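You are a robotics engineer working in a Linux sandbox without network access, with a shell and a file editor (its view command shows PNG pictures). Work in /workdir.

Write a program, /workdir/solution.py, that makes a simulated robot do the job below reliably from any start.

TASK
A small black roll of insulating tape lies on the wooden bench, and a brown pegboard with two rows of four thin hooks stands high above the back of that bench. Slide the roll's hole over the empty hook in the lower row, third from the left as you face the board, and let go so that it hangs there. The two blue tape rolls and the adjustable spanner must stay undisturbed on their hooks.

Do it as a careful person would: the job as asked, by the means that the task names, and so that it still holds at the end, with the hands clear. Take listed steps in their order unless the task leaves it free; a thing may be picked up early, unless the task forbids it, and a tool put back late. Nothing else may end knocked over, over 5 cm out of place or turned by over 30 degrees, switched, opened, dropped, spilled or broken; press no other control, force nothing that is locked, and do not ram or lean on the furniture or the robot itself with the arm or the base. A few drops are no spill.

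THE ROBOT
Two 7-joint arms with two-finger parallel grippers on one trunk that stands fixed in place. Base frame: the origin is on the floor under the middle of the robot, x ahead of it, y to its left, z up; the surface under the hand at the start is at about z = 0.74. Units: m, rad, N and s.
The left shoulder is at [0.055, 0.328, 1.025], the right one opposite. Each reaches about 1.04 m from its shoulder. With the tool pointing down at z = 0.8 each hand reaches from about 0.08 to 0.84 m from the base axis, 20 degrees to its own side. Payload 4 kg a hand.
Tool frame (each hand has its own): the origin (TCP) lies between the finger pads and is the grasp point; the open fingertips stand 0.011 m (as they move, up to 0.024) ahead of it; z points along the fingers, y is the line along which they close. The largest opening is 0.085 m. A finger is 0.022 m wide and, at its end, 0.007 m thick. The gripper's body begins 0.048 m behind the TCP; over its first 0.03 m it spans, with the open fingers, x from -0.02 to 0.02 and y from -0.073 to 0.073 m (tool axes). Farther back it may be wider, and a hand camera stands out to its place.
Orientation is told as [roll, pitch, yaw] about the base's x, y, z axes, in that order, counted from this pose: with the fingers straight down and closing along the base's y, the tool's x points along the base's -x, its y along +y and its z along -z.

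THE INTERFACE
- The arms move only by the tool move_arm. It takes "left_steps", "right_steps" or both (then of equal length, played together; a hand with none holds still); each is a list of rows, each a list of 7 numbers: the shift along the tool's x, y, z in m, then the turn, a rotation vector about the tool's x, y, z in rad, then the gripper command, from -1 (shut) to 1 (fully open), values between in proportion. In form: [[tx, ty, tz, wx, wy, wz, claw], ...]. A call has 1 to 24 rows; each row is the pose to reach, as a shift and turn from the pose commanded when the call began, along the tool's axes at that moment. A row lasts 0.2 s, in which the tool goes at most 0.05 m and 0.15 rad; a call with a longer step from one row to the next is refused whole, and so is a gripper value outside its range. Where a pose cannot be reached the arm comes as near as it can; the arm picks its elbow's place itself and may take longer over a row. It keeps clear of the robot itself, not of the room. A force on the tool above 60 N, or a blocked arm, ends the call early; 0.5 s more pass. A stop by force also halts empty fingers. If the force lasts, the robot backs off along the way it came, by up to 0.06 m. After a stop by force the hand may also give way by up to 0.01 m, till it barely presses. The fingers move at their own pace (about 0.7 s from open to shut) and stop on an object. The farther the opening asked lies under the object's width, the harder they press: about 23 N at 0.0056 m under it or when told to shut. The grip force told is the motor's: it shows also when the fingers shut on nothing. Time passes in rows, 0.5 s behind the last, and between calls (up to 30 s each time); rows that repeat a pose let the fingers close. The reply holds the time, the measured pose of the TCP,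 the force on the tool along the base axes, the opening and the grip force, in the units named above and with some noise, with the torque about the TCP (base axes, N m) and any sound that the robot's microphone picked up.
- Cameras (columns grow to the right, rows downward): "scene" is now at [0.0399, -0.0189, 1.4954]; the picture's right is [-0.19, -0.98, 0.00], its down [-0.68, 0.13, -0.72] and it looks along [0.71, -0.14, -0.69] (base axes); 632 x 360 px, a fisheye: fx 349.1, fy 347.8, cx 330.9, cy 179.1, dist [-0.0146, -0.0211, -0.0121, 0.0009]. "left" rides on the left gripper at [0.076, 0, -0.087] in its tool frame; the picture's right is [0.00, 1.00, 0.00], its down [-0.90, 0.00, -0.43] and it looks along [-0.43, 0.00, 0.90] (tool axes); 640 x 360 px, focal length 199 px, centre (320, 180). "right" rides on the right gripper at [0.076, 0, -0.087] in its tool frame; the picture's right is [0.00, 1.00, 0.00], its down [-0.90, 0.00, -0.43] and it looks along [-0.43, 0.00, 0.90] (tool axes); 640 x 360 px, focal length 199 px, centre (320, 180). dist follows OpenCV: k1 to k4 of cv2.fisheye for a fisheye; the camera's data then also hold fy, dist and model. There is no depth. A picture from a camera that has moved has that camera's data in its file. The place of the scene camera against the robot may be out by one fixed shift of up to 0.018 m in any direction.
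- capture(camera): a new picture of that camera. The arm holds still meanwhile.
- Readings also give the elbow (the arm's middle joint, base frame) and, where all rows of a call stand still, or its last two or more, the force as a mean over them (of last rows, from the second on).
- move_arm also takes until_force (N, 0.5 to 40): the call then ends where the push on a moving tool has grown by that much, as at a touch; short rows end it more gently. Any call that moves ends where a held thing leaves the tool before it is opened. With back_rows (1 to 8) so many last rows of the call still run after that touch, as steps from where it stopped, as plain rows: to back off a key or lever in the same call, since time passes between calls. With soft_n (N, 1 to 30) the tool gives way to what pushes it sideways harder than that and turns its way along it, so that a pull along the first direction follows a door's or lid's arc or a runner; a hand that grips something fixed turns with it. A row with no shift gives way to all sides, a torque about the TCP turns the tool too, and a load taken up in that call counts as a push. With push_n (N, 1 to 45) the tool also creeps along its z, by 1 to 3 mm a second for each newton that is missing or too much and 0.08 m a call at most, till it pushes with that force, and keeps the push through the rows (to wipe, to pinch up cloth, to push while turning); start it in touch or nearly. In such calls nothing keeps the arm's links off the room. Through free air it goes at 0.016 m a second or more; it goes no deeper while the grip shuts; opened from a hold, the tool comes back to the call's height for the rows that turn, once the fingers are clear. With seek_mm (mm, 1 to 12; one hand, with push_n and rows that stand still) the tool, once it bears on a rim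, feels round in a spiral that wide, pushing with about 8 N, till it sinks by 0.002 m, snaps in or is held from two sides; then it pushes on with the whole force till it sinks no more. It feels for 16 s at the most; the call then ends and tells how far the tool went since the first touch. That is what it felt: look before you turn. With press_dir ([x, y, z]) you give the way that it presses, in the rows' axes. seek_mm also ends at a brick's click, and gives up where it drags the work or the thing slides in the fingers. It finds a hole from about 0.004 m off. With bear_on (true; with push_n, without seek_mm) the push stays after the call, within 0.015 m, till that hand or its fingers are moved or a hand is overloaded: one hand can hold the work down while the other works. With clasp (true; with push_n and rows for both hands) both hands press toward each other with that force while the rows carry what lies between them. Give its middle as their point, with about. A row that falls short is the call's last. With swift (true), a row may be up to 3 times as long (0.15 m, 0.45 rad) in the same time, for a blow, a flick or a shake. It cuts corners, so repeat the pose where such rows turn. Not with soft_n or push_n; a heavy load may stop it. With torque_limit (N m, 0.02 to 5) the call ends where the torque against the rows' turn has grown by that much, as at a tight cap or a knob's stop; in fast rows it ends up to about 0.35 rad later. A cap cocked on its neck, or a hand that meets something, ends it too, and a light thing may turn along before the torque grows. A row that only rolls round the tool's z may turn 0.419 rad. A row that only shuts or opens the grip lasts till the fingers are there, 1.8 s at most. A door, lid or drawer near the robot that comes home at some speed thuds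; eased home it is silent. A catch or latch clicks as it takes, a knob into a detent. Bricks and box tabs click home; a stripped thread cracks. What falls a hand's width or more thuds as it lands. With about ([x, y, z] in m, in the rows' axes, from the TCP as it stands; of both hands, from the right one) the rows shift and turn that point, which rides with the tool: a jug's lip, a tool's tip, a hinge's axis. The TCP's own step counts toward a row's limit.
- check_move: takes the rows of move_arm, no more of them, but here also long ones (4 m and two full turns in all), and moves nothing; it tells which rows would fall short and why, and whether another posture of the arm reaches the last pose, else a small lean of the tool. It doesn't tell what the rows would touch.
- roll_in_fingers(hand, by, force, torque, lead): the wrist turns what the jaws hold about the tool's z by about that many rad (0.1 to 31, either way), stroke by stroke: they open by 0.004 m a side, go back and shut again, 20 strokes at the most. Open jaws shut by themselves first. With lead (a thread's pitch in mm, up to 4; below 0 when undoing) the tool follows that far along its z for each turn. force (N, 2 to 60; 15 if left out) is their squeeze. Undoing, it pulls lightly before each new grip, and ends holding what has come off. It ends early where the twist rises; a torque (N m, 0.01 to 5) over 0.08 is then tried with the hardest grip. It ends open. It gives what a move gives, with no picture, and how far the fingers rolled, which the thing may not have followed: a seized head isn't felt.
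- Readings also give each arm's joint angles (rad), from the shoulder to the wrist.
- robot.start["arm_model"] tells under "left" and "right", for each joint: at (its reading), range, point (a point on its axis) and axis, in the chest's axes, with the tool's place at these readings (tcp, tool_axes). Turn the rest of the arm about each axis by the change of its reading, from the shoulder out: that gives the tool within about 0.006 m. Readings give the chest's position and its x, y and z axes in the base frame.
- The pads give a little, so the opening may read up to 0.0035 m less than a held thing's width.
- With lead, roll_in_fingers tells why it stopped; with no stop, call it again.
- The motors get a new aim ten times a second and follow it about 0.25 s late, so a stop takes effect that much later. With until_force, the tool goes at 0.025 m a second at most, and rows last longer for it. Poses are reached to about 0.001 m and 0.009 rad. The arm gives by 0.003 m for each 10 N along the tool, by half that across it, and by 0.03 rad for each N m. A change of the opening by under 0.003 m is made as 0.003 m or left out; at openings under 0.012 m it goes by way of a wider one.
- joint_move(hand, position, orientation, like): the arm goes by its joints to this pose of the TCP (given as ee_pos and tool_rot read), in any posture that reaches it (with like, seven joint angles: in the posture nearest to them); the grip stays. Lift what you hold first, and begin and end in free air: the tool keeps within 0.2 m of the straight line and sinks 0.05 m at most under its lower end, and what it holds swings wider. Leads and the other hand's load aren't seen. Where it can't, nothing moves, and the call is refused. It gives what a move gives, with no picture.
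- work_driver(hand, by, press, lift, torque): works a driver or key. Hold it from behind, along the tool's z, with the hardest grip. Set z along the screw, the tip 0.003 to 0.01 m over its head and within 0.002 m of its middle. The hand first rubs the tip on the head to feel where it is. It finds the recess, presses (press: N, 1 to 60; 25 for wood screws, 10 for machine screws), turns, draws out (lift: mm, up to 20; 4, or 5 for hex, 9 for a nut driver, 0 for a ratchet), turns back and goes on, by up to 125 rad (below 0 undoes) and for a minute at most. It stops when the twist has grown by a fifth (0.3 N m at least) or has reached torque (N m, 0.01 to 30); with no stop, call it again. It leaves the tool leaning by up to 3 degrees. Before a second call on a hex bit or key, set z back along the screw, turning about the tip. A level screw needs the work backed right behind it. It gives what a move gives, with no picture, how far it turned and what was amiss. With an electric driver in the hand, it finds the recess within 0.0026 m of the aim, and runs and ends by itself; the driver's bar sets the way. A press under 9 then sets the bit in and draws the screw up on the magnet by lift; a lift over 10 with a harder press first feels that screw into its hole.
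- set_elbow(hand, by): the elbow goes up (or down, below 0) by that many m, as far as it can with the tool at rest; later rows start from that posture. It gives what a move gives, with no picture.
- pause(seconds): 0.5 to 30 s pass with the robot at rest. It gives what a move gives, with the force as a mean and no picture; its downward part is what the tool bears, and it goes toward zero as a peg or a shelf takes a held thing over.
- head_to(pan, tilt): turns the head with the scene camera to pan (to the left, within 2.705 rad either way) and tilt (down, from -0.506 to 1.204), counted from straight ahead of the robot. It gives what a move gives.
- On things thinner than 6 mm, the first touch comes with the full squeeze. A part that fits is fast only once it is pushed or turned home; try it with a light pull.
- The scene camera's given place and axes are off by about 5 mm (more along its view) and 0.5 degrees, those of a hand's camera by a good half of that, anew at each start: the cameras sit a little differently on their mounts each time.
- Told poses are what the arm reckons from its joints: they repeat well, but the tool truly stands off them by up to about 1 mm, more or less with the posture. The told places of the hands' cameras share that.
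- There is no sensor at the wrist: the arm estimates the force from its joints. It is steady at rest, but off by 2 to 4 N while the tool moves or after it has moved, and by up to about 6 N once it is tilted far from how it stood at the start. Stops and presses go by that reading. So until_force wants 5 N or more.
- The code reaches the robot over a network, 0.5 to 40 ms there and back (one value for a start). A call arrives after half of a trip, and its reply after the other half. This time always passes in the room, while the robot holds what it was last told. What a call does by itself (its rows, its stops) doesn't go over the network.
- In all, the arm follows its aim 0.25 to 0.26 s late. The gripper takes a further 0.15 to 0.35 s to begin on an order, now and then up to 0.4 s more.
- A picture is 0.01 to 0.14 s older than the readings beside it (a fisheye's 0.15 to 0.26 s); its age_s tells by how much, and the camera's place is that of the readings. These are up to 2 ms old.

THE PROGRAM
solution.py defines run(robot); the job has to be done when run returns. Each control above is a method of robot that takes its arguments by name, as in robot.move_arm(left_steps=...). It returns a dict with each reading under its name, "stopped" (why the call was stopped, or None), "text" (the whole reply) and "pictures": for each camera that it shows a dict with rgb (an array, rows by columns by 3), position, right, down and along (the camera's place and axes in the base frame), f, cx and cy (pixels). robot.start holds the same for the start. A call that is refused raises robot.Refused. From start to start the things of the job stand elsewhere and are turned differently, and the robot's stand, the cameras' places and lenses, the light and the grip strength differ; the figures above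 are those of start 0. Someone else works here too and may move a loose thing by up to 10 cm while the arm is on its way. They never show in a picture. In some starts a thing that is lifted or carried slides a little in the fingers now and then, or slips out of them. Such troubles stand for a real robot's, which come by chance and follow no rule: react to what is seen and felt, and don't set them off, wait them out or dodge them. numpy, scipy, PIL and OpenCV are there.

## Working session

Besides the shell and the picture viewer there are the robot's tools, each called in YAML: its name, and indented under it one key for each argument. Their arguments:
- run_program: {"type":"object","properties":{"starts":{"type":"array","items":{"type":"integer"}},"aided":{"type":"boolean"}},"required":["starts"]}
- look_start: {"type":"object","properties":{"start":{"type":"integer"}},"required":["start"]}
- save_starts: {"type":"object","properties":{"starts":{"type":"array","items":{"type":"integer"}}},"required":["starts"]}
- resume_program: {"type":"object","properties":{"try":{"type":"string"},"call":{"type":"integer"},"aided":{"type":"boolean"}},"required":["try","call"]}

Start 0 reads:
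time_s: 0.0
left_ee_pos: [0.3736, 0.3353, 1.1294]
left_tool_rot: [0.0, 0.0, 0.0]
left_wrist_force: [0.0, 0.0, 0.0]
left_wrist_torque: [0.0, 0.0, 0.0]
left_opening: 0.0851
left_grasp_force: 0.0
left_joint angles: [-1.861, -0.257, -1.456, 1.567, -0.255, 1.602, -2.742]
left_elbow: [0.0822, 0.2189, 1.43]
right_ee_pos: [0.3736, -0.3357, 1.1294]
right_tool_rot: [-0.002, 0.0, -0.002]
right_wrist_force: [0.0, 0.0, 0.0]
right_wrist_torque: [0.0, 0.0, 0.0]
right_opening: 0.0851
right_grasp_force: 0.1
right_joint angles: [-1.916, -0.384, -1.332, 1.569, -0.374, 1.662, -2.576]
right_elbow: [0.106, -0.1731, 1.4133]
chest position: [-0.0001, -0.0002, 1.0248]
chest axes: [[1.0, 0.0, 0.0], [0.0, 1.0, 0.0], [0.0, 0.0, 1.0]]
head pan, tilt: [-0.195, 0.766]
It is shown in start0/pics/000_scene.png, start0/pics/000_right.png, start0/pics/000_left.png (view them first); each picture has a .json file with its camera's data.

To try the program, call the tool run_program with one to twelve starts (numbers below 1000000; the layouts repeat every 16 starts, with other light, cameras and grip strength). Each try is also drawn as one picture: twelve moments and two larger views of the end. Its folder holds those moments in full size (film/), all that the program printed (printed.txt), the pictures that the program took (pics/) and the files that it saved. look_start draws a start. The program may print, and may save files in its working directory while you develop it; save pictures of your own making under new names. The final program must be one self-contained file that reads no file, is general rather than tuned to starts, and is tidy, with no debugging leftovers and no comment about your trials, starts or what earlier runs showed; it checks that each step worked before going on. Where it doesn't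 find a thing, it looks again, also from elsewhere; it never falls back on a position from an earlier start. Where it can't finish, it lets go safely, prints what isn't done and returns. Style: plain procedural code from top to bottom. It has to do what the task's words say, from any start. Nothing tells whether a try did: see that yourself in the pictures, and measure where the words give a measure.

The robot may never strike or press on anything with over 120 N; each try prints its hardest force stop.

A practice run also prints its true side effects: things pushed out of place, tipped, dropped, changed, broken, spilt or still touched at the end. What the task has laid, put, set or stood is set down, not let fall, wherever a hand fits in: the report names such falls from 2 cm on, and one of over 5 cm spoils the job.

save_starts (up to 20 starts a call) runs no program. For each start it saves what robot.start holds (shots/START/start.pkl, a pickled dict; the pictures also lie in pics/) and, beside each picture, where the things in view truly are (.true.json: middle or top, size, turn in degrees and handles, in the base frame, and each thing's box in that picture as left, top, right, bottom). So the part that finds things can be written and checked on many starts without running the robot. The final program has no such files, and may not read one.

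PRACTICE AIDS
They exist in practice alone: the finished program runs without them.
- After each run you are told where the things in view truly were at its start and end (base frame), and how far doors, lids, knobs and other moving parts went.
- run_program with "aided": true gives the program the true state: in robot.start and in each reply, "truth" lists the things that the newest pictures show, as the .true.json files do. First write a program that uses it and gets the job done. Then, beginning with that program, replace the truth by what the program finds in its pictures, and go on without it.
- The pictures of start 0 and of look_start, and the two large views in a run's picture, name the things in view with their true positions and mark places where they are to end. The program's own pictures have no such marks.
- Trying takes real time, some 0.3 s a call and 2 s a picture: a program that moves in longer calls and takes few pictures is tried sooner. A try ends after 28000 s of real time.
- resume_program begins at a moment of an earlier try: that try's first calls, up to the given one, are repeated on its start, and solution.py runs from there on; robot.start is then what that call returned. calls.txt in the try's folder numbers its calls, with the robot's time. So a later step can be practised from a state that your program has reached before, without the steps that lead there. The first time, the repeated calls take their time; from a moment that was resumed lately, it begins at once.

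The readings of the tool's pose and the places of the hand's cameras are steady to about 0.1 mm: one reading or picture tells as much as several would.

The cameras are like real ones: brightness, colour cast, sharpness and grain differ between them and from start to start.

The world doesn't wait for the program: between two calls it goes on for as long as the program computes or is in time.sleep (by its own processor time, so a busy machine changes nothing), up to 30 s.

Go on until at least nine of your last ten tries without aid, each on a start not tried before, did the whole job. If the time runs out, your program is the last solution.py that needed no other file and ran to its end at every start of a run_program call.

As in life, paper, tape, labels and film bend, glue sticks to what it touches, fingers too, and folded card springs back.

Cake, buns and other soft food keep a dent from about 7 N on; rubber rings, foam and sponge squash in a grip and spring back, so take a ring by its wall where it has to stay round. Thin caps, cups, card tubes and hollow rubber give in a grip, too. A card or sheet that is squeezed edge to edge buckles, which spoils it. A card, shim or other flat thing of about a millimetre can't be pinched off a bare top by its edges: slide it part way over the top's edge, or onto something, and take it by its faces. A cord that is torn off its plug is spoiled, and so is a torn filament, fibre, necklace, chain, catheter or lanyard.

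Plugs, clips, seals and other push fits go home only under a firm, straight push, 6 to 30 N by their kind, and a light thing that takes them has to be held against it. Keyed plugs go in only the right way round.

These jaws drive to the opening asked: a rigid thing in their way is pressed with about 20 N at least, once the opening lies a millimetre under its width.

```bash
cd /workdir; ls -laR . | head -50; for f in start0/pics/*.json; do echo $f; cat $f; echo; done; nproc; python3 -V
```

```text
.:
total 16
drwxr-xr-x  4 agent agent 4096 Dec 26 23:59 .
drwxr-xr-x 22 root  root  4096 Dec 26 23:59 ..
drwxr-xr-x  2 agent agent 4096 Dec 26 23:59 pics
drwxr-xr-x  3 agent agent 4096 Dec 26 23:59 start0

./pics:
total 8
drwxr-xr-x 2 agent agent 4096 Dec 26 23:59 .
drwxr-xr-x 4 agent agent 4096 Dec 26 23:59 ..

./start0:
total 12
drwxr-xr-x 3 agent agent 4096 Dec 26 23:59 .
drwxr-xr-x 4 agent agent 4096 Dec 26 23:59 ..
drwxr-xr-x 2 agent agent 4096 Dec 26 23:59 pics

./start0/pics:
total 1056
drwxr-xr-x 2 agent agent   4096 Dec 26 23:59 .
drwxr-xr-x 3 agent agent   4096 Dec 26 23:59 ..
-rw-r--r-- 1 agent agent    195 Jan  1  1970 000_left.json
-rw-r--r-- 1 agent agent 373459 Jan  1  1970 000_left.png
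-rw-r--r-- 1 agent agent    197 Jan  1  1970 000_right.json
-rw-r--r-- 1 agent agent 307989 Jan  1  1970 000_right.png
-rw-r--r-- 1 agent agent    278 Jan  1  1970 000_scene.json
-rw-r--r-- 1 agent agent 370377 Jan  1  1970 000_scene.png
start0/pics/000_left.json
{"position": [0.2989, 0.3362, 1.2162], "right": [0.0001, 1.0, 0.0004], "down": [0.9026, -0.0003, 0.4306], "along": [0.4306, 0.0003, -0.9026], "f": 198.9, "cx": 320.0, "cy": 180.0, "age_s": 0.025}
start0/pics/000_right.json
{"position": [0.2979, -0.3353, 1.2169], "right": [0.0013, 1.0, -0.0009], "down": [0.9021, -0.0007, 0.4314], "along": [0.4314, -0.0014, -0.9021], "f": 198.9, "cx": 320.0, "cy": 180.0, "age_s": 0.02}
start0/pics/000_scene.json
{"position": [0.0399, -0.0189, 1.4954], "right": [-0.1937, -0.9811, 0.0], "down": [-0.6803, 0.1343, -0.7205], "along": [0.7069, -0.1396, -0.6934], "f": 349.1, "cx": 330.9, "cy": 179.1, "fy": 347.8, "dist": [-0.0146, -0.0211, -0.0121, 0.0009], "model": "fisheye", "age_s": 0.198}
2
Python 3.13.15
```

View /workdir/start0/pics/000_scene.png

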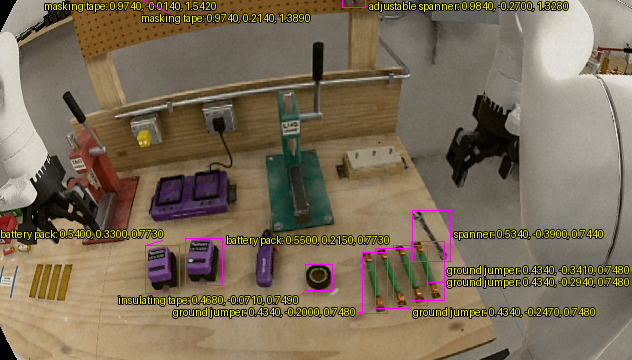

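View /workdir/start0/pics/000_right.png

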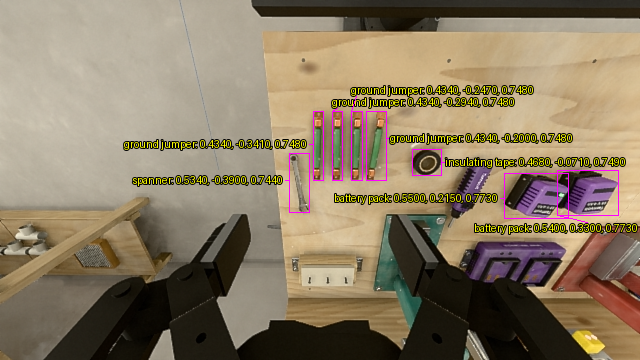

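View /workdir/start0/pics/000_left.png

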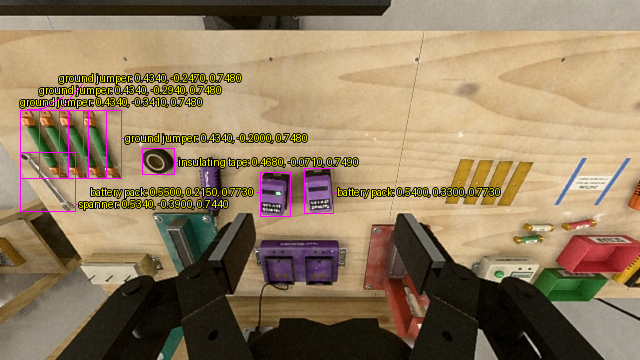

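save_starts:
  starts: [0,1,2,3,4,5,6,7,8,9,10,11,12,13,14,15]

```text
shots/0: start.pkl, pics/000_scene.true.json, pics/000_right.true.json, pics/000_left.true.json
shots/1: start.pkl, pics/000_scene.true.json, pics/000_right.true.json, pics/000_left.true.json
shots/2: start.pkl, pics/000_scene.true.json, pics/000_right.true.json, pics/000_left.true.json
shots/3: start.pkl, pics/000_scene.true.json, pics/000_right.true.json, pics/000_left.true.json
shots/4: start.pkl, pics/000_scene.true.json, pics/000_right.true.json, pics/000_left.true.json
shots/5: start.pkl, pics/000_scene.true.json, pics/000_right.true.json, pics/000_left.true.json
shots/6: start.pkl, pics/000_scene.true.json, pics/000_right.true.json, pics/000_left.true.json
shots/7: start.pkl, pics/000_scene.true.json, pics/000_right.true.json, pics/000_left.true.json
shots/8: start.pkl, pics/000_scene.true.json, pics/000_right.true.json, pics/000_left.true.json
shots/9: start.pkl, pics/000_scene.true.json, pics/000_right.true.json, pics/000_left.true.json
shots/10: start.pkl, pics/000_scene.true.json, pics/000_right.true.json, pics/000_left.true.json
shots/11: start.pkl, pics/000_scene.true.json, pics/000_right.true.json, pics/000_left.true.json
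shots/12: start.pkl, pics/000_scene.true.json, pics/000_right.true.json, pics/000_left.true.json
shots/13: start.pkl, pics/000_scene.true.json, pics/000_right.true.json, pics/000_left.true.json
shots/14: start.pkl, pics/000_scene.true.json, pics/000_right.true.json, pics/000_left.true.json
shots/15: start.pkl, pics/000_scene.true.json, pics/000_right.true.json, pics/000_left.true.json
```

look_start:
  start: 1

```text
time_s: 0.0
left_ee_pos: [0.3735, 0.3353, 1.1293]
left_tool_rot: [0.0, 0.0, 0.0]
left_wrist_force: [0.0, 0.0, 0.0]
left_wrist_torque: [0.0, 0.0, 0.0]
left_opening: 0.0853
left_grasp_force: 0.1
left_joint angles: [-1.861, -0.255, -1.456, 1.567, -0.255, 1.604, -2.742]
left_elbow: [0.0819, 0.2189, 1.4299]
right_ee_pos: [0.3736, -0.3356, 1.1297]
right_tool_rot: [0.0, 0.0, 0.002]
right_wrist_force: [0.0, 0.0, 0.0]
right_wrist_torque: [0.0, 0.0, 0.0]
right_opening: 0.0853
right_grasp_force: 0.1
right_joint angles: [-1.915, -0.384, -1.332, 1.567, -0.374, 1.662, -2.574]
right_elbow: [0.1051, -0.1731, 1.4128]
chest position: [0.0, 0.0001, 1.0248]
chest axes: [[1.0, 0.0, 0.0], [0.0, 1.0, 0.0], [0.0, 0.0, 1.0]]
head pan, tilt: [-0.099, 0.611]
pictures: runs/002_start1/pics/000_scene.png, runs/002_start1/pics/000_right.png, runs/002_start1/pics/000_left.png
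```

```bash
cd /workdir; cat shots/0/pics/000_scene.true.json; echo; python3 -c "
import pickle
d=pickle.load(open('shots/0/start.pkl','rb'))
for k,v in d.items():
    if k=='pictures':
        for c,p in v.items(): print(c,{a:(b if a!='rgb' else b.shape) for a,b in p.items()})
    else: print(repr(k),repr(v))
"
python3 -c "
import json,pickle
for s in range(16):
    seen={}
    for c in ['scene','left','right']:
        t=json.load(open(f'shots/{s}/pics/000_{c}.true.json'))
        t=t if isinstance(t,list) else t.get('things',t)
        for o in t:
            if 'tape' in o['name'] or 'adjust' in o['name'] or 'hook' in o['name'] or 'board' in o['name']: seen[str({k:v for k,v in o.items() if k!='box'})]=1
    print(s); [print('   ',k) for k in seen]
"
```

```text
{"time_s": 0.0, "things": [{"name": "insulating tape", "centre": [0.468, -0.071, 0.749], "size": [0.062, 0.062, 0.019], "yaw": 165.0, "tilt": 0, "foot_top_z": [0.74, 0.759], "box": [305, 264, 332, 290]}, {"name": "bottom third pegboard hook", "top": [0.964, -0.014, 1.426], "size": [0.006, 0.025], "yaw": -90.0}, {"name": "masking tape", "centre": [0.974, -0.014, 1.542], "size": [0.112, 0.112, 0.025], "yaw": 80.0, "tilt": 93, "foot_top_z": [1.472, 1.611], "box": [223, -118, 280, -72]}, {"name": "masking tape", "centre": [0.974, 0.214, 1.389], "size": [0.112, 0.112, 0.025], "yaw": 79.0, "tilt": 93, "foot_top_z": [1.32, 1.458], "box": [141, -53, 196, -1]}, {"name": "adjustable spanner", "centre": [0.984, -0.27, 1.328], "size": [0.208, 0.056, 0.015], "yaw": -175.0, "tilt": 93, "foot_top_z": [1.223, 1.432], "handles": [[0.983, -0.269, 1.365]], "box": [342, -64, 365, 7]}, {"name": "ground jumper", "centre": [0.434, -0.341, 0.748], "size": [0.02, 0.17, 0.016], "yaw": -92.0, "tilt": 0, "foot_top_z": [0.74, 0.756], "box":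 [411, 241, 444, 300]}, {"name": "ground jumper", "centre": [0.434, -0.294, 0.748], "size": [0.02, 0.17, 0.016], "yaw": -89.0, "tilt": 0, "foot_top_z": [0.74, 0.756], "box": [393, 245, 427, 305]}, {"name": "battery pack", "centre": [0.54, 0.33, 0.773], "size": [0.066, 0.096, 0.066], "yaw": -84.0, "tilt": 0, "foot_top_z": [0.74, 0.806], "box": [145, 245, 179, 293]}, {"name": "ground jumper", "centre": [0.434, -0.247, 0.748], "size": [0.02, 0.17, 0.016], "yaw": -88.0, "tilt": 0, "foot_top_z": [0.74, 0.756], "box": [375, 248, 409, 308]}, {"name": "ground jumper", "centre": [0.434, -0.2, 0.748], "size": [0.02, 0.17, 0.016], "yaw": -93.0, "tilt": 0, "foot_top_z": [0.74, 0.756], "box": [362, 252, 387, 313]}, {"name": "battery pack", "centre": [0.55, 0.215, 0.773], "size": [0.066, 0.096, 0.066], "yaw": -97.0, "tilt": 0, "foot_top_z": [0.74, 0.806], "box": [185, 238, 222, 285]}, {"name": "spanner", "centre": [0.534, -0.39, 0.744], "size": [0.174, 0.03, 0.009], "yaw": 8.0, "tilt": 1, "foot_top_z": [0.738, 0.749], "handles": [[0.535, -0.391, 0.744]], "box": [412, 210, 450, 261]}]}
'stopped' None
'text' 'time_s: 0.0\nleft_ee_pos: [0.3736, 0.3353, 1.1294]\nleft_tool_rot: [0.0, 0.0, 0.0]\nleft_wrist_force: [0.0, 0.0, 0.0]\nleft_wrist_torque: [0.0, 0.0, 0.0]\nleft_opening: 0.0851\nleft_grasp_force: 0.0\nleft_joint angles: [-1.861, -0.257, -1.456, 1.567, -0.255, 1.602, -2.742]\nleft_elbow: [0.0822, 0.2189, 1.43]\nright_ee_pos: [0.3736, -0.3357, 1.1294]\nright_tool_rot: [-0.002, 0.0, -0.002]\nright_wrist_force: [0.0, 0.0, 0.0]\nright_wrist_torque: [0.0, 0.0, 0.0]\nright_opening: 0.0851\nright_grasp_force: 0.1\nright_joint angles: [-1.916, -0.384, -1.332, 1.569, -0.374, 1.662, -2.576]\nright_elbow: [0.106, -0.1731, 1.4133]\nchest position: [-0.0001, -0.0002, 1.0248]\nchest axes: [[1.0, 0.0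, 0.0], [0.0, 1.0, 0.0], [0.0, 0.0, 1.0]]\nhead pan, tilt: [-0.195, 0.766]'
'time_s' 0.0
'left_ee_pos' [0.3736, 0.3353, 1.1294]
'left_tool_rot' [0.0, 0.0, 0.0]
'left_wrist_force' [0.0, 0.0, 0.0]
'left_wrist_torque' [0.0, 0.0, 0.0]
'left_opening' 0.0851
'left_grasp_force' 0.0
'left_joint angles' [-1.861, -0.257, -1.456, 1.567, -0.255, 1.602, -2.742]
'left_elbow' [0.0822, 0.2189, 1.43]
'right_ee_pos' [0.3736, -0.3357, 1.1294]
'right_tool_rot' [-0.002, 0.0, -0.002]
'right_wrist_force' [0.0, 0.0, 0.0]
'right_wrist_torque' [0.0, 0.0, 0.0]
'right_opening' 0.0851
'right_grasp_force' 0.1
'right_joint angles' [-1.916, -0.384, -1.332, 1.569, -0.374, 1.662, -2.576]
'right_elbow' [0.106, -0.1731, 1.4133]
'chest position' [-0.0001, -0.0002, 1.0248]
'chest axes' [[1.0, 0.0, 0.0], [0.0, 1.0, 0.0], [0.0, 0.0, 1.0]]
'head pan, tilt' [-0.195, 0.766]
scene {'position': array([ 0.0399, -0.0189,  1.4954]), 'right': array([-0.1937, -0.9811,  0.    ]), 'down': array([-0.6803,  0.1343, -0.7205]), 'along': array([ 0.7069, -0.1396, -0.6934]), 'f': 349.1, 'cx': 330.9, 'cy': 179.1, 'fy': 347.8, 'dist': array([-0.0146, -0.0211, -0.0121,  0.0009]), 'model': 'fisheye', 'age_s': 0.198, 'rgb': (360, 632, 3)}
right {'position': array([ 0.2979, -0.3353,  1.2169]), 'right': array([ 1.3e-03,  1.0e+00, -9.0e-04]), 'down': array([ 9.021e-01, -7.000e-04,  4.314e-01]), 'along': array([ 0.4314, -0.0014, -0.9021]), 'f': 198.9, 'cx': 320.0, 'cy': 180.0, 'age_s': 0.02, 'rgb': (360, 640, 3)}
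left {'position': array([0.2989, 0.3362, 1.2162]), 'right': array([1.e-04, 1.e+00, 4.e-04]), 'down': array([ 9.026e-01, -3.000e-04,  4.306e-01]), 'along': array([ 4.306e-01,  3.000e-04, -9.026e-01]), 'f': 198.9, 'cx': 320.0, 'cy': 180.0, 'age_s': 0.025, 'rgb': (360, 640, 3)}
'arm_model' {'left': {'at': [-1.86017, -0.25621, -1.45526, 1.56731, -0.25429, 1.60308, -2.74139], 'range': [[-3.05433, 3.05433], [-2.19911, 2.19911], [-3.05433, 3.05433], [0.03491, 2.53073], [-3.05433, 3.05433], [-2.04204, 2.04204], [-3.05433, 3.05433]], 'point': [[0.06, 0.33, -0.1284], [0.0548, 0.3285, 0.0], [0.064, 0.2756, 0.2035], [0.0816, 0.2188, 0.4054], [0.2759, 0.2944, 0.4106], [0.3735, 0.3355, 0.414], [0.3736, 0.3353, 0.2466]], 'axis': [[0.0, 0.0, -1.0], [-0.9584, -0.2854, 0.0], [0.0723, -0.2428, 0.9674], [-0.3847, 0.8881, 0.2517], [0.9204, 0.3895, 0.0325], [-0.3897, 0.9209, 0.0002], [0.0002, 0.0003, -1.0]], 'slides': [False, False, False, False, False, False, False], 'tcp': [0.3736, 0.3354, 0.1045], 'tool_axes': [[-1.0, -0.0002, -0.0002], [-0.0002, 1.0, 0.0003], [0.0002, 0.0003, -1.0]]}, 'right': {'at': [-1.9155, -0.38397, -1.33151, 1.56818, -0.3735, 1.66086, -2.57611], 'range': [[-3.05433, 3.05433], [-2.19911, 2.19911], [-3.05433, 3.05433], [0.03491, 2.53073], [-3.05433, 3.05433], [-2.04204, 2.04204], [-3.05433, 3.05433]], 'point': [[0.06, -0.33, -0.1284], [0.0549, -0.3282, 0.0], [0.0756, -0.2519, 0.1951], [0.1056, -0.1728, 0.3878], [0.2841, -0.2793, 0.4045], [0.3732, -0.3357, 0.4141], [0.3734, -0.3358, 0.2467]], 'axis': [[0.0, 0.0, 1.0], [0.9412, -0.338, 0.0], [-0.1266, -0.3525, -0.9272], [0.5275, 0.7676, -0.3639], [-0.8404, 0.5343, -0.0912], [0.5366, 0.8439, -0.0006], [-0.0008, 0.0012, 1.0]], 'slides': [False, False, False, False, False, False, False], 'tcp': [0.3735, -0.3359, 0.1046], 'tool_axes':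 [[-1.0, 0.001, -0.0008], [0.001, 1.0, -0.0012], [0.0008, -0.0012, -1.0]]}}
0
    {'name': 'insulating tape', 'centre': [0.468, -0.071, 0.749], 'size': [0.062, 0.062, 0.019], 'yaw': 165.0, 'tilt': 0, 'foot_top_z': [0.74, 0.759]}
    {'name': 'bottom third pegboard hook', 'top': [0.964, -0.014, 1.426], 'size': [0.006, 0.025], 'yaw': -90.0}
    {'name': 'masking tape', 'centre': [0.974, -0.014, 1.542], 'size': [0.112, 0.112, 0.025], 'yaw': 80.0, 'tilt': 93, 'foot_top_z': [1.472, 1.611]}
    {'name': 'masking tape', 'centre': [0.974, 0.214, 1.389], 'size': [0.112, 0.112, 0.025], 'yaw': 79.0, 'tilt': 93, 'foot_top_z': [1.32, 1.458]}
    {'name': 'adjustable spanner', 'centre': [0.984, -0.27, 1.328], 'size': [0.208, 0.056, 0.015], 'yaw': -175.0, 'tilt': 93, 'foot_top_z': [1.223, 1.432], 'handles': [[0.983, -0.269, 1.365]]}
1
    {'name': 'insulating tape', 'centre': [0.461, -0.09, 0.749], 'size': [0.062, 0.062, 0.019], 'yaw': -142.0, 'tilt': 0, 'foot_top_z': [0.74, 0.759]}
    {'name': 'bottom third pegboard hook', 'top': [0.964, -0.014, 1.426], 'size': [0.006, 0.025], 'yaw': -90.0}
    {'name': 'masking tape', 'centre': [0.974, -0.014, 1.542], 'size': [0.112, 0.112, 0.025], 'yaw': 80.0, 'tilt': 93, 'foot_top_z': [1.472, 1.611]}
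    {'name': 'masking tape', 'centre': [0.974, 0.214, 1.389], 'size': [0.112, 0.112, 0.025], 'yaw': 79.0, 'tilt': 93, 'foot_top_z': [1.32, 1.458]}
    {'name': 'adjustable spanner', 'centre': [0.984, -0.27, 1.328], 'size': [0.208, 0.056, 0.015], 'yaw': -175.0, 'tilt': 93, 'foot_top_z': [1.223, 1.432], 'handles': [[0.983, -0.269, 1.365]]}
2
    {'name': 'insulating tape', 'centre': [0.501, 0.011, 0.749], 'size': [0.062, 0.062, 0.019], 'yaw': 25.0, 'tilt': 0, 'foot_top_z': [0.74, 0.759]}
    {'name': 'bottom third pegboard hook', 'top': [0.964, 0.036, 1.426], 'size': [0.006, 0.025], 'yaw': -90.0}
    {'name': 'masking tape', 'centre': [0.974, 0.036, 1.542], 'size': [0.112, 0.112, 0.025], 'yaw': 80.0, 'tilt': 93, 'foot_top_z': [1.472, 1.611]}
    {'name': 'masking tape', 'centre': [0.974, 0.264, 1.389], 'size': [0.112, 0.112, 0.025], 'yaw': 79.0, 'tilt': 93, 'foot_top_z': [1.32, 1.458]}
    {'name': 'adjustable spanner', 'centre': [0.984, -0.22, 1.328], 'size': [0.208, 0.056, 0.015], 'yaw': -175.0, 'tilt': 93, 'foot_top_z': [1.223, 1.432], 'handles': [[0.983, -0.219, 1.365]]}
3
    {'name': 'insulating tape', 'centre': [0.471, -0.119, 0.749], 'size': [0.062, 0.062, 0.019], 'yaw': -27.0, 'tilt': 0, 'foot_top_z': [0.74, 0.759]}
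    {'name': 'bottom third pegboard hook', 'top': [0.964, -0.064, 1.426], 'size': [0.006, 0.025], 'yaw': -90.0}
    {'name': 'masking tape', 'centre': [0.974, -0.064, 1.542], 'size': [0.112, 0.112, 0.025], 'yaw': 80.0, 'tilt': 93, 'foot_top_z': [1.472, 1.611]}
    {'name': 'masking tape', 'centre': [0.974, 0.164, 1.389], 'size': [0.112, 0.112, 0.025], 'yaw': 79.0, 'tilt': 93, 'foot_top_z': [1.32, 1.458]}
    {'name': 'adjustable spanner', 'centre': [0.984, -0.32, 1.328], 'size': [0.208, 0.056, 0.015], 'yaw': -175.0, 'tilt': 93, 'foot_top_z': [1.223, 1.432], 'handles': [[0.983, -0.319, 1.365]]}
4
    {'name': 'insulating tape', 'centre': [0.596, -0.159, 0.749], 'size': [0.062, 0.062, 0.019], 'yaw': 165.0, 'tilt': 0, 'foot_top_z': [0.74, 0.759]}
    {'name': 'bottom third pegboard hook', 'top': [0.964, -0.064, 1.426], 'size': [0.006, 0.025], 'yaw': -90.0}
    {'name': 'masking tape', 'centre': [0.974, -0.064, 1.542], 'size': [0.112, 0.112, 0.025], 'yaw': 80.0, 'tilt': 93, 'foot_top_z': [1.472, 1.611]}
    {'name': 'masking tape', 'centre': [0.974, 0.164, 1.389], 'size': [0.112, 0.112, 0.025], 'yaw': 79.0, 'tilt': 93, 'foot_top_z': [1.32, 1.458]}
    {'name': 'adjustable spanner', 'centre': [0.984, -0.32, 1.328], 'size': [0.208, 0.056, 0.015], 'yaw': -175.0, 'tilt': 93, 'foot_top_z': [1.223, 1.432], 'handles': [[0.983, -0.319, 1.365]]}
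5
    {'name': 'insulating tape', 'centre': [0.511, -0.104, 0.749], 'size': [0.062, 0.062, 0.019], 'yaw': 100.0, 'tilt': 0, 'foot_top_z': [0.74, 0.759]}
    {'name': 'bottom third pegboard hook', 'top': [0.964, -0.064, 1.426], 'size': [0.006, 0.025], 'yaw': -90.0}
    {'name': 'masking tape', 'centre': [0.974, -0.064, 1.542], 'size': [0.112, 0.112, 0.025], 'yaw': 80.0, 'tilt': 93, 'foot_top_z': [1.472, 1.611]}
    {'name': 'masking tape', 'centre': [0.974, 0.164, 1.389], 'size': [0.112, 0.112, 0.025], 'yaw': 79.0, 'tilt': 93, 'foot_top_z': [1.32, 1.458]}
    {'name': 'adjustable spanner', 'centre': [0.984, -0.32, 1.328], 'size': [0.208, 0.056, 0.015], 'yaw': -175.0, 'tilt': 93, 'foot_top_z': [1.223, 1.432], 'handles': [[0.983, -0.319, 1.365]]}
6
    {'name': 'insulating tape', 'centre': [0.523, -0.122, 0.749], 'size': [0.062, 0.062, 0.019], 'yaw': -76.0, 'tilt': 0, 'foot_top_z': [0.74, 0.759]}
    {'name': 'bottom third pegboard hook', 'top': [0.964, -0.064, 1.426], 'size': [0.006, 0.025], 'yaw': -90.0}
    {'name': 'masking tape', 'centre': [0.974, -0.064, 1.542], 'size': [0.112, 0.112, 0.025], 'yaw': 80.0, 'tilt': 93, 'foot_top_z': [1.472, 1.611]}
    {'name': 'masking tape', 'centre': [0.974, 0.164, 1.389], 'size': [0.112, 0.112, 0.025], 'yaw': 79.0, 'tilt': 93, 'foot_top_z': [1.32, 1.458]}
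    {'name': 'adjustable spanner', 'centre': [0.984, -0.32, 1.328], 'size': [0.208, 0.056, 0.015], 'yaw': -175.0, 'tilt': 93, 'foot_top_z': [1.223, 1.432], 'handles': [[0.983, -0.319, 1.365]]}
7
    {'name': 'insulating tape', 'centre': [0.555, -0.088, 0.749], 'size': [0.062, 0.062, 0.019], 'yaw': -104.0, 'tilt': 0, 'foot_top_z': [0.74, 0.759]}
    {'name': 'bottom third pegboard hook', 'top': [0.964, -0.014, 1.426], 'size': [0.006, 0.025], 'yaw': -90.0}
    {'name': 'masking tape', 'centre': [0.974, -0.014, 1.542], 'size': [0.112, 0.112, 0.025], 'yaw': 80.0, 'tilt': 93, 'foot_top_z': [1.472, 1.611]}
    {'name': 'masking tape', 'centre': [0.974, 0.214, 1.389], 'size': [0.112, 0.112, 0.025], 'yaw': 79.0, 'tilt': 93, 'foot_top_z': [1.32, 1.458]}
    {'name': 'adjustable spanner', 'centre': [0.984, -0.27, 1.328], 'size': [0.208, 0.056, 0.015], 'yaw': -175.0, 'tilt': 93, 'foot_top_z': [1.223, 1.432], 'handles': [[0.983, -0.269, 1.365]]}
8
    {'name': 'insulating tape', 'centre': [0.56, -0.095, 0.749], 'size': [0.062, 0.062, 0.019], 'yaw': -43.0, 'tilt': 0, 'foot_top_z': [0.74, 0.759]}
    {'name': 'bottom third pegboard hook', 'top': [0.964, 0.036, 1.426], 'size': [0.006, 0.025], 'yaw': -90.0}
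    {'name': 'masking tape', 'centre': [0.974, 0.036, 1.542], 'size': [0.112, 0.112, 0.025], 'yaw': 80.0, 'tilt': 93, 'foot_top_z': [1.472, 1.611]}
    {'name': 'masking tape', 'centre': [0.974, 0.264, 1.389], 'size': [0.112, 0.112, 0.025], 'yaw': 79.0, 'tilt': 93, 'foot_top_z': [1.32, 1.458]}
    {'name': 'adjustable spanner', 'centre': [0.984, -0.22, 1.328], 'size': [0.208, 0.056, 0.015], 'yaw': -175.0, 'tilt': 93, 'foot_top_z': [1.223, 1.432], 'handles': [[0.983, -0.219, 1.365]]}
9
    {'name': 'insulating tape', 'centre': [0.717, -0.211, 0.749], 'size': [0.062, 0.062, 0.019], 'yaw': -47.0, 'tilt': 0, 'foot_top_z': [0.74, 0.759]}
    {'name': 'bottom third pegboard hook', 'top': [0.964, -0.014, 1.426], 'size': [0.006, 0.025], 'yaw': -90.0}
    {'name': 'masking tape', 'centre': [0.974, -0.014, 1.542], 'size': [0.112, 0.112, 0.025], 'yaw': 80.0, 'tilt': 93, 'foot_top_z': [1.472, 1.611]}
    {'name': 'masking tape', 'centre': [0.974, 0.214, 1.389], 'size': [0.112, 0.112, 0.025], 'yaw': 79.0, 'tilt': 93, 'foot_top_z': [1.32, 1.458]}
    {'name': 'adjustable spanner', 'centre': [0.984, -0.27, 1.328], 'size': [0.208, 0.056, 0.015], 'yaw': -175.0, 'tilt': 93, 'foot_top_z': [1.223, 1.432], 'handles': [[0.983, -0.269, 1.365]]}
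10
    {'name': 'insulating tape', 'centre': [0.588, -0.069, 0.749], 'size': [0.062, 0.062, 0.019], 'yaw': -109.0, 'tilt': 0, 'foot_top_z': [0.74, 0.759]}
    {'name': 'bottom third pegboard hook', 'top': [0.964, -0.014, 1.426], 'size': [0.006, 0.025], 'yaw': -90.0}
    {'name': 'masking tape', 'centre': [0.974, -0.014, 1.542], 'size': [0.112, 0.112, 0.025], 'yaw': 80.0, 'tilt': 93, 'foot_top_z': [1.472, 1.611]}
    {'name': 'masking tape', 'centre': [0.974, 0.214, 1.389], 'size': [0.112, 0.112, 0.025], 'yaw': 79.0, 'tilt': 93, 'foot_top_z': [1.32, 1.458]}
    {'name': 'adjustable spanner', 'centre': [0.984, -0.27, 1.328], 'size': [0.208, 0.056, 0.015], 'yaw': -175.0, 'tilt': 93, 'foot_top_z': [1.223, 1.432], 'handles': [[0.983, -0.269, 1.365]]}
11
    {'name': 'insulating tape', 'centre': [0.501, -0.18, 0.749], 'size': [0.062, 0.062, 0.019], 'yaw': 86.0, 'tilt': 0, 'foot_top_z': [0.74, 0.759]}
    {'name': 'bottom third pegboard hook', 'top': [0.964, -0.064, 1.426], 'size': [0.006, 0.025], 'yaw': -90.0}
    {'name': 'masking tape', 'centre': [0.974, -0.064, 1.542], 'size': [0.112, 0.112, 0.025], 'yaw': 80.0, 'tilt': 93, 'foot_top_z': [1.472, 1.611]}
    {'name': 'masking tape', 'centre': [0.974, 0.164, 1.389], 'size': [0.112, 0.112, 0.025], 'yaw': 79.0, 'tilt': 93, 'foot_top_z': [1.32, 1.458]}
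    {'name': 'adjustable spanner', 'centre': [0.984, -0.32, 1.328], 'size': [0.208, 0.056, 0.015], 'yaw': -175.0, 'tilt': 93, 'foot_top_z': [1.223, 1.432], 'handles': [[0.983, -0.319, 1.365]]}
12
    {'name': 'insulating tape', 'centre': [0.595, -0.185, 0.749], 'size': [0.062, 0.062, 0.019], 'yaw': 35.0, 'tilt': 0, 'foot_top_z': [0.74, 0.759]}
    {'name': 'bottom third pegboard hook', 'top': [0.964, -0.064, 1.426], 'size': [0.006, 0.025], 'yaw': -90.0}
    {'name': 'masking tape', 'centre': [0.974, -0.064, 1.542], 'size': [0.112, 0.112, 0.025], 'yaw': 80.0, 'tilt': 93, 'foot_top_z': [1.472, 1.611]}
    {'name': 'masking tape', 'centre': [0.974, 0.164, 1.389], 'size': [0.112, 0.112, 0.025], 'yaw': 79.0, 'tilt': 93, 'foot_top_z': [1.32, 1.458]}
    {'name': 'adjustable spanner', 'centre': [0.984, -0.32, 1.328], 'size': [0.208, 0.056, 0.015], 'yaw': -175.0, 'tilt': 93, 'foot_top_z': [1.223, 1.432], 'handles': [[0.983, -0.319, 1.365]]}
13
    {'name': 'insulating tape', 'centre': [0.554, -0.152, 0.749], 'size': [0.062, 0.062, 0.019], 'yaw': 171.0, 'tilt': 0, 'foot_top_z': [0.74, 0.759]}
    {'name': 'bottom third pegboard hook', 'top': [0.964, -0.064, 1.426], 'size': [0.006, 0.025], 'yaw': -90.0}
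    {'name': 'masking tape', 'centre': [0.974, -0.064, 1.542], 'size': [0.112, 0.112, 0.025], 'yaw': 80.0, 'tilt': 93, 'foot_top_z': [1.472, 1.611]}
    {'name': 'masking tape', 'centre': [0.974, 0.164, 1.389], 'size': [0.112, 0.112, 0.025], 'yaw': 79.0, 'tilt': 93, 'foot_top_z': [1.32, 1.458]}
    {'name': 'adjustable spanner', 'centre': [0.984, -0.32, 1.328], 'size': [0.208, 0.056, 0.015], 'yaw': -175.0, 'tilt': 93, 'foot_top_z': [1.223, 1.432], 'handles': [[0.983, -0.319, 1.365]]}
14
    {'name': 'insulating tape', 'centre': [0.482, -0.111, 0.749], 'size': [0.062, 0.062, 0.019], 'yaw': -151.0, 'tilt': 0, 'foot_top_z': [0.74, 0.759]}
    {'name': 'bottom third pegboard hook', 'top': [0.964, -0.014, 1.426], 'size': [0.006, 0.025], 'yaw': -90.0}
    {'name': 'masking tape', 'centre': [0.974, -0.014, 1.542], 'size': [0.112, 0.112, 0.025], 'yaw': 80.0, 'tilt': 93, 'foot_top_z': [1.472, 1.611]}
    {'name': 'masking tape', 'centre': [0.974, 0.214, 1.389], 'size': [0.112, 0.112, 0.025], 'yaw': 79.0, 'tilt': 93, 'foot_top_z': [1.32, 1.458]}
    {'name': 'adjustable spanner', 'centre': [0.984, -0.27, 1.328], 'size': [0.208, 0.056, 0.015], 'yaw': -175.0, 'tilt': 93, 'foot_top_z': [1.223, 1.432], 'handles': [[0.983, -0.269, 1.365]]}
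15
    {'name': 'insulating tape', 'centre': [0.481, -0.1, 0.749], 'size': [0.062, 0.062, 0.019], 'yaw': -84.0, 'tilt': 0, 'foot_top_z': [0.74, 0.759]}
    {'name': 'bottom third pegboard hook', 'top': [0.964, -0.014, 1.426], 'size': [0.006, 0.025], 'yaw': -90.0}
    {'name': 'masking tape', 'centre': [0.974, -0.014, 1.542], 'size': [0.112, 0.112, 0.025], 'yaw': 80.0, 'tilt': 93, 'foot_top_z': [1.472, 1.611]}
    {'name': 'masking tape', 'centre': [0.974, 0.214, 1.389], 'size': [0.112, 0.112, 0.025], 'yaw': 79.0, 'tilt': 93, 'foot_top_z': [1.32, 1.458]}
    {'name': 'adjustable spanner', 'centre': [0.984, -0.27, 1.328], 'size': [0.208, 0.056, 0.015], 'yaw': -175.0, 'tilt': 93, 'foot_top_z': [1.223, 1.432], 'handles': [[0.983, -0.269, 1.365]]}
```

View /workdir/runs/002_start1/pics/000_scene.png

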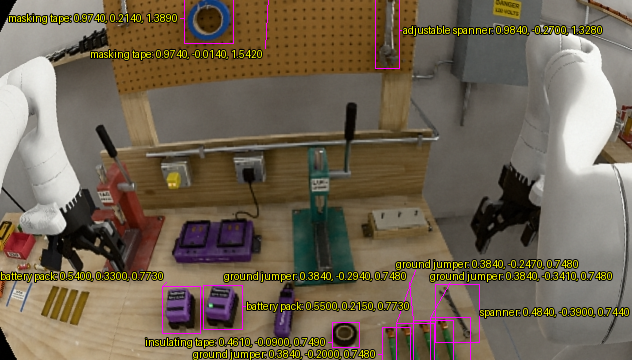

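```bash
cd /workdir; mkdir -p dev; python3 -c "
import pickle,cv2,numpy as np
for c in ['scene','right']:
  for h in range(2):
    ims=[]
    for s in range(h*8,h*8+8):
        d=pickle.load(open(f'shots/{s}/start.pkl','rb'))
        im=d['pictures'][c]['rgb'][:,:,::-1].copy()
        cv2.putText(im,str(s),(5,25),0,1,(0,0,255),2)
        ims.append(im)
        if c=='scene': print(s,d['head pan, tilt'],d['right_ee_pos'],d['pictures'][c]['position'],d['pictures'][c]['f'],d['pictures']['right']['f'],d['pictures']['right']['position'])
    cv2.imwrite(f'dev/m_{c}{h}.png',np.vstack([np.hstack(ims[i:i+2]) for i in range(0,8,2)]))
"
```

```text
0 [-0.195, 0.766] [0.3736, -0.3357, 1.1294] [ 0.0399 -0.0189  1.4954] 349.1 198.9 [ 0.2979 -0.3353  1.2169]
1 [-0.099, 0.611] [0.3736, -0.3356, 1.1297] [ 0.0492 -0.0106  1.5113] 349.1 198.9 [ 0.2975 -0.3367  1.2172]
2 [-0.117, 0.571] [0.374, -0.3353, 1.1294] [ 0.0506 -0.0124  1.5155] 349.1 198.9 [ 0.2978 -0.3342  1.2165]
3 [-0.244, 0.407] [0.3742, -0.3355, 1.1296] [ 0.053  -0.0273  1.5337] 349.1 198.9 [ 0.2986 -0.3354  1.217 ]
4 [-0.288, 0.827] [0.3738, -0.3356, 1.1294] [ 0.034  -0.0267  1.4896] 349.1 198.9 [ 0.2965 -0.3346  1.2168]
5 [-0.009, 0.606] [0.374, -0.3353, 1.1296] [ 5.0000e-02 -8.0000e-04  1.5118e+00] 349.1 198.9 [ 0.2974 -0.3344  1.2165]
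6 [-0.37, 0.848] [0.3738, -0.3351, 1.1293] [ 0.0302 -0.0334  1.4876] 349.1 198.9 [ 0.298  -0.3348  1.2164]
7 [-0.302, 0.332] [0.3737, -0.3353, 1.1294] [ 0.0524 -0.0338  1.5422] 349.1 198.9 [ 0.2978 -0.3364  1.2171]
8 [-0.356, 0.637] [0.3739, -0.3352, 1.1296] [ 0.042  -0.0365  1.5087] 349.1 198.9 [ 0.2963 -0.3355  1.2169]
9 [-0.304, 0.459] [0.3736, -0.336, 1.1294] [ 0.05   -0.0332  1.5279] 349.1 198.9 [ 0.2971 -0.3368  1.2167]
10 [-0.089, 0.661] [0.3738, -0.3353, 1.1293] [ 0.047  -0.0093  1.5059] 349.1 198.9 [ 0.2967 -0.3364  1.2168]
11 [-0.188, 0.531] [0.3738, -0.3354, 1.1295] [ 0.051  -0.0204  1.52  ] 349.1 198.9 [ 0.2967 -0.3358  1.2168]
12 [0.237, 0.855] [0.3743, -0.3356, 1.1296] [0.0334 0.0216 1.4869] 349.1 198.9 [ 0.2978 -0.3365  1.217 ]
13 [-0.18, 0.819] [0.3739, -0.3347, 1.1294] [ 0.037  -0.0169  1.4906] 349.1 198.9 [ 0.2964 -0.3352  1.2166]
14 [-0.48, 0.644] [0.3739, -0.3351, 1.1295] [ 0.0365 -0.0481  1.5078] 349.1 198.9 [ 0.2972 -0.3362  1.2167]
15 [-0.421, 0.504] [0.3737, -0.3351, 1.1293] [ 0.0442 -0.0448  1.5228] 349.1 198.9 [ 0.2974 -0.3343  1.2168]
```

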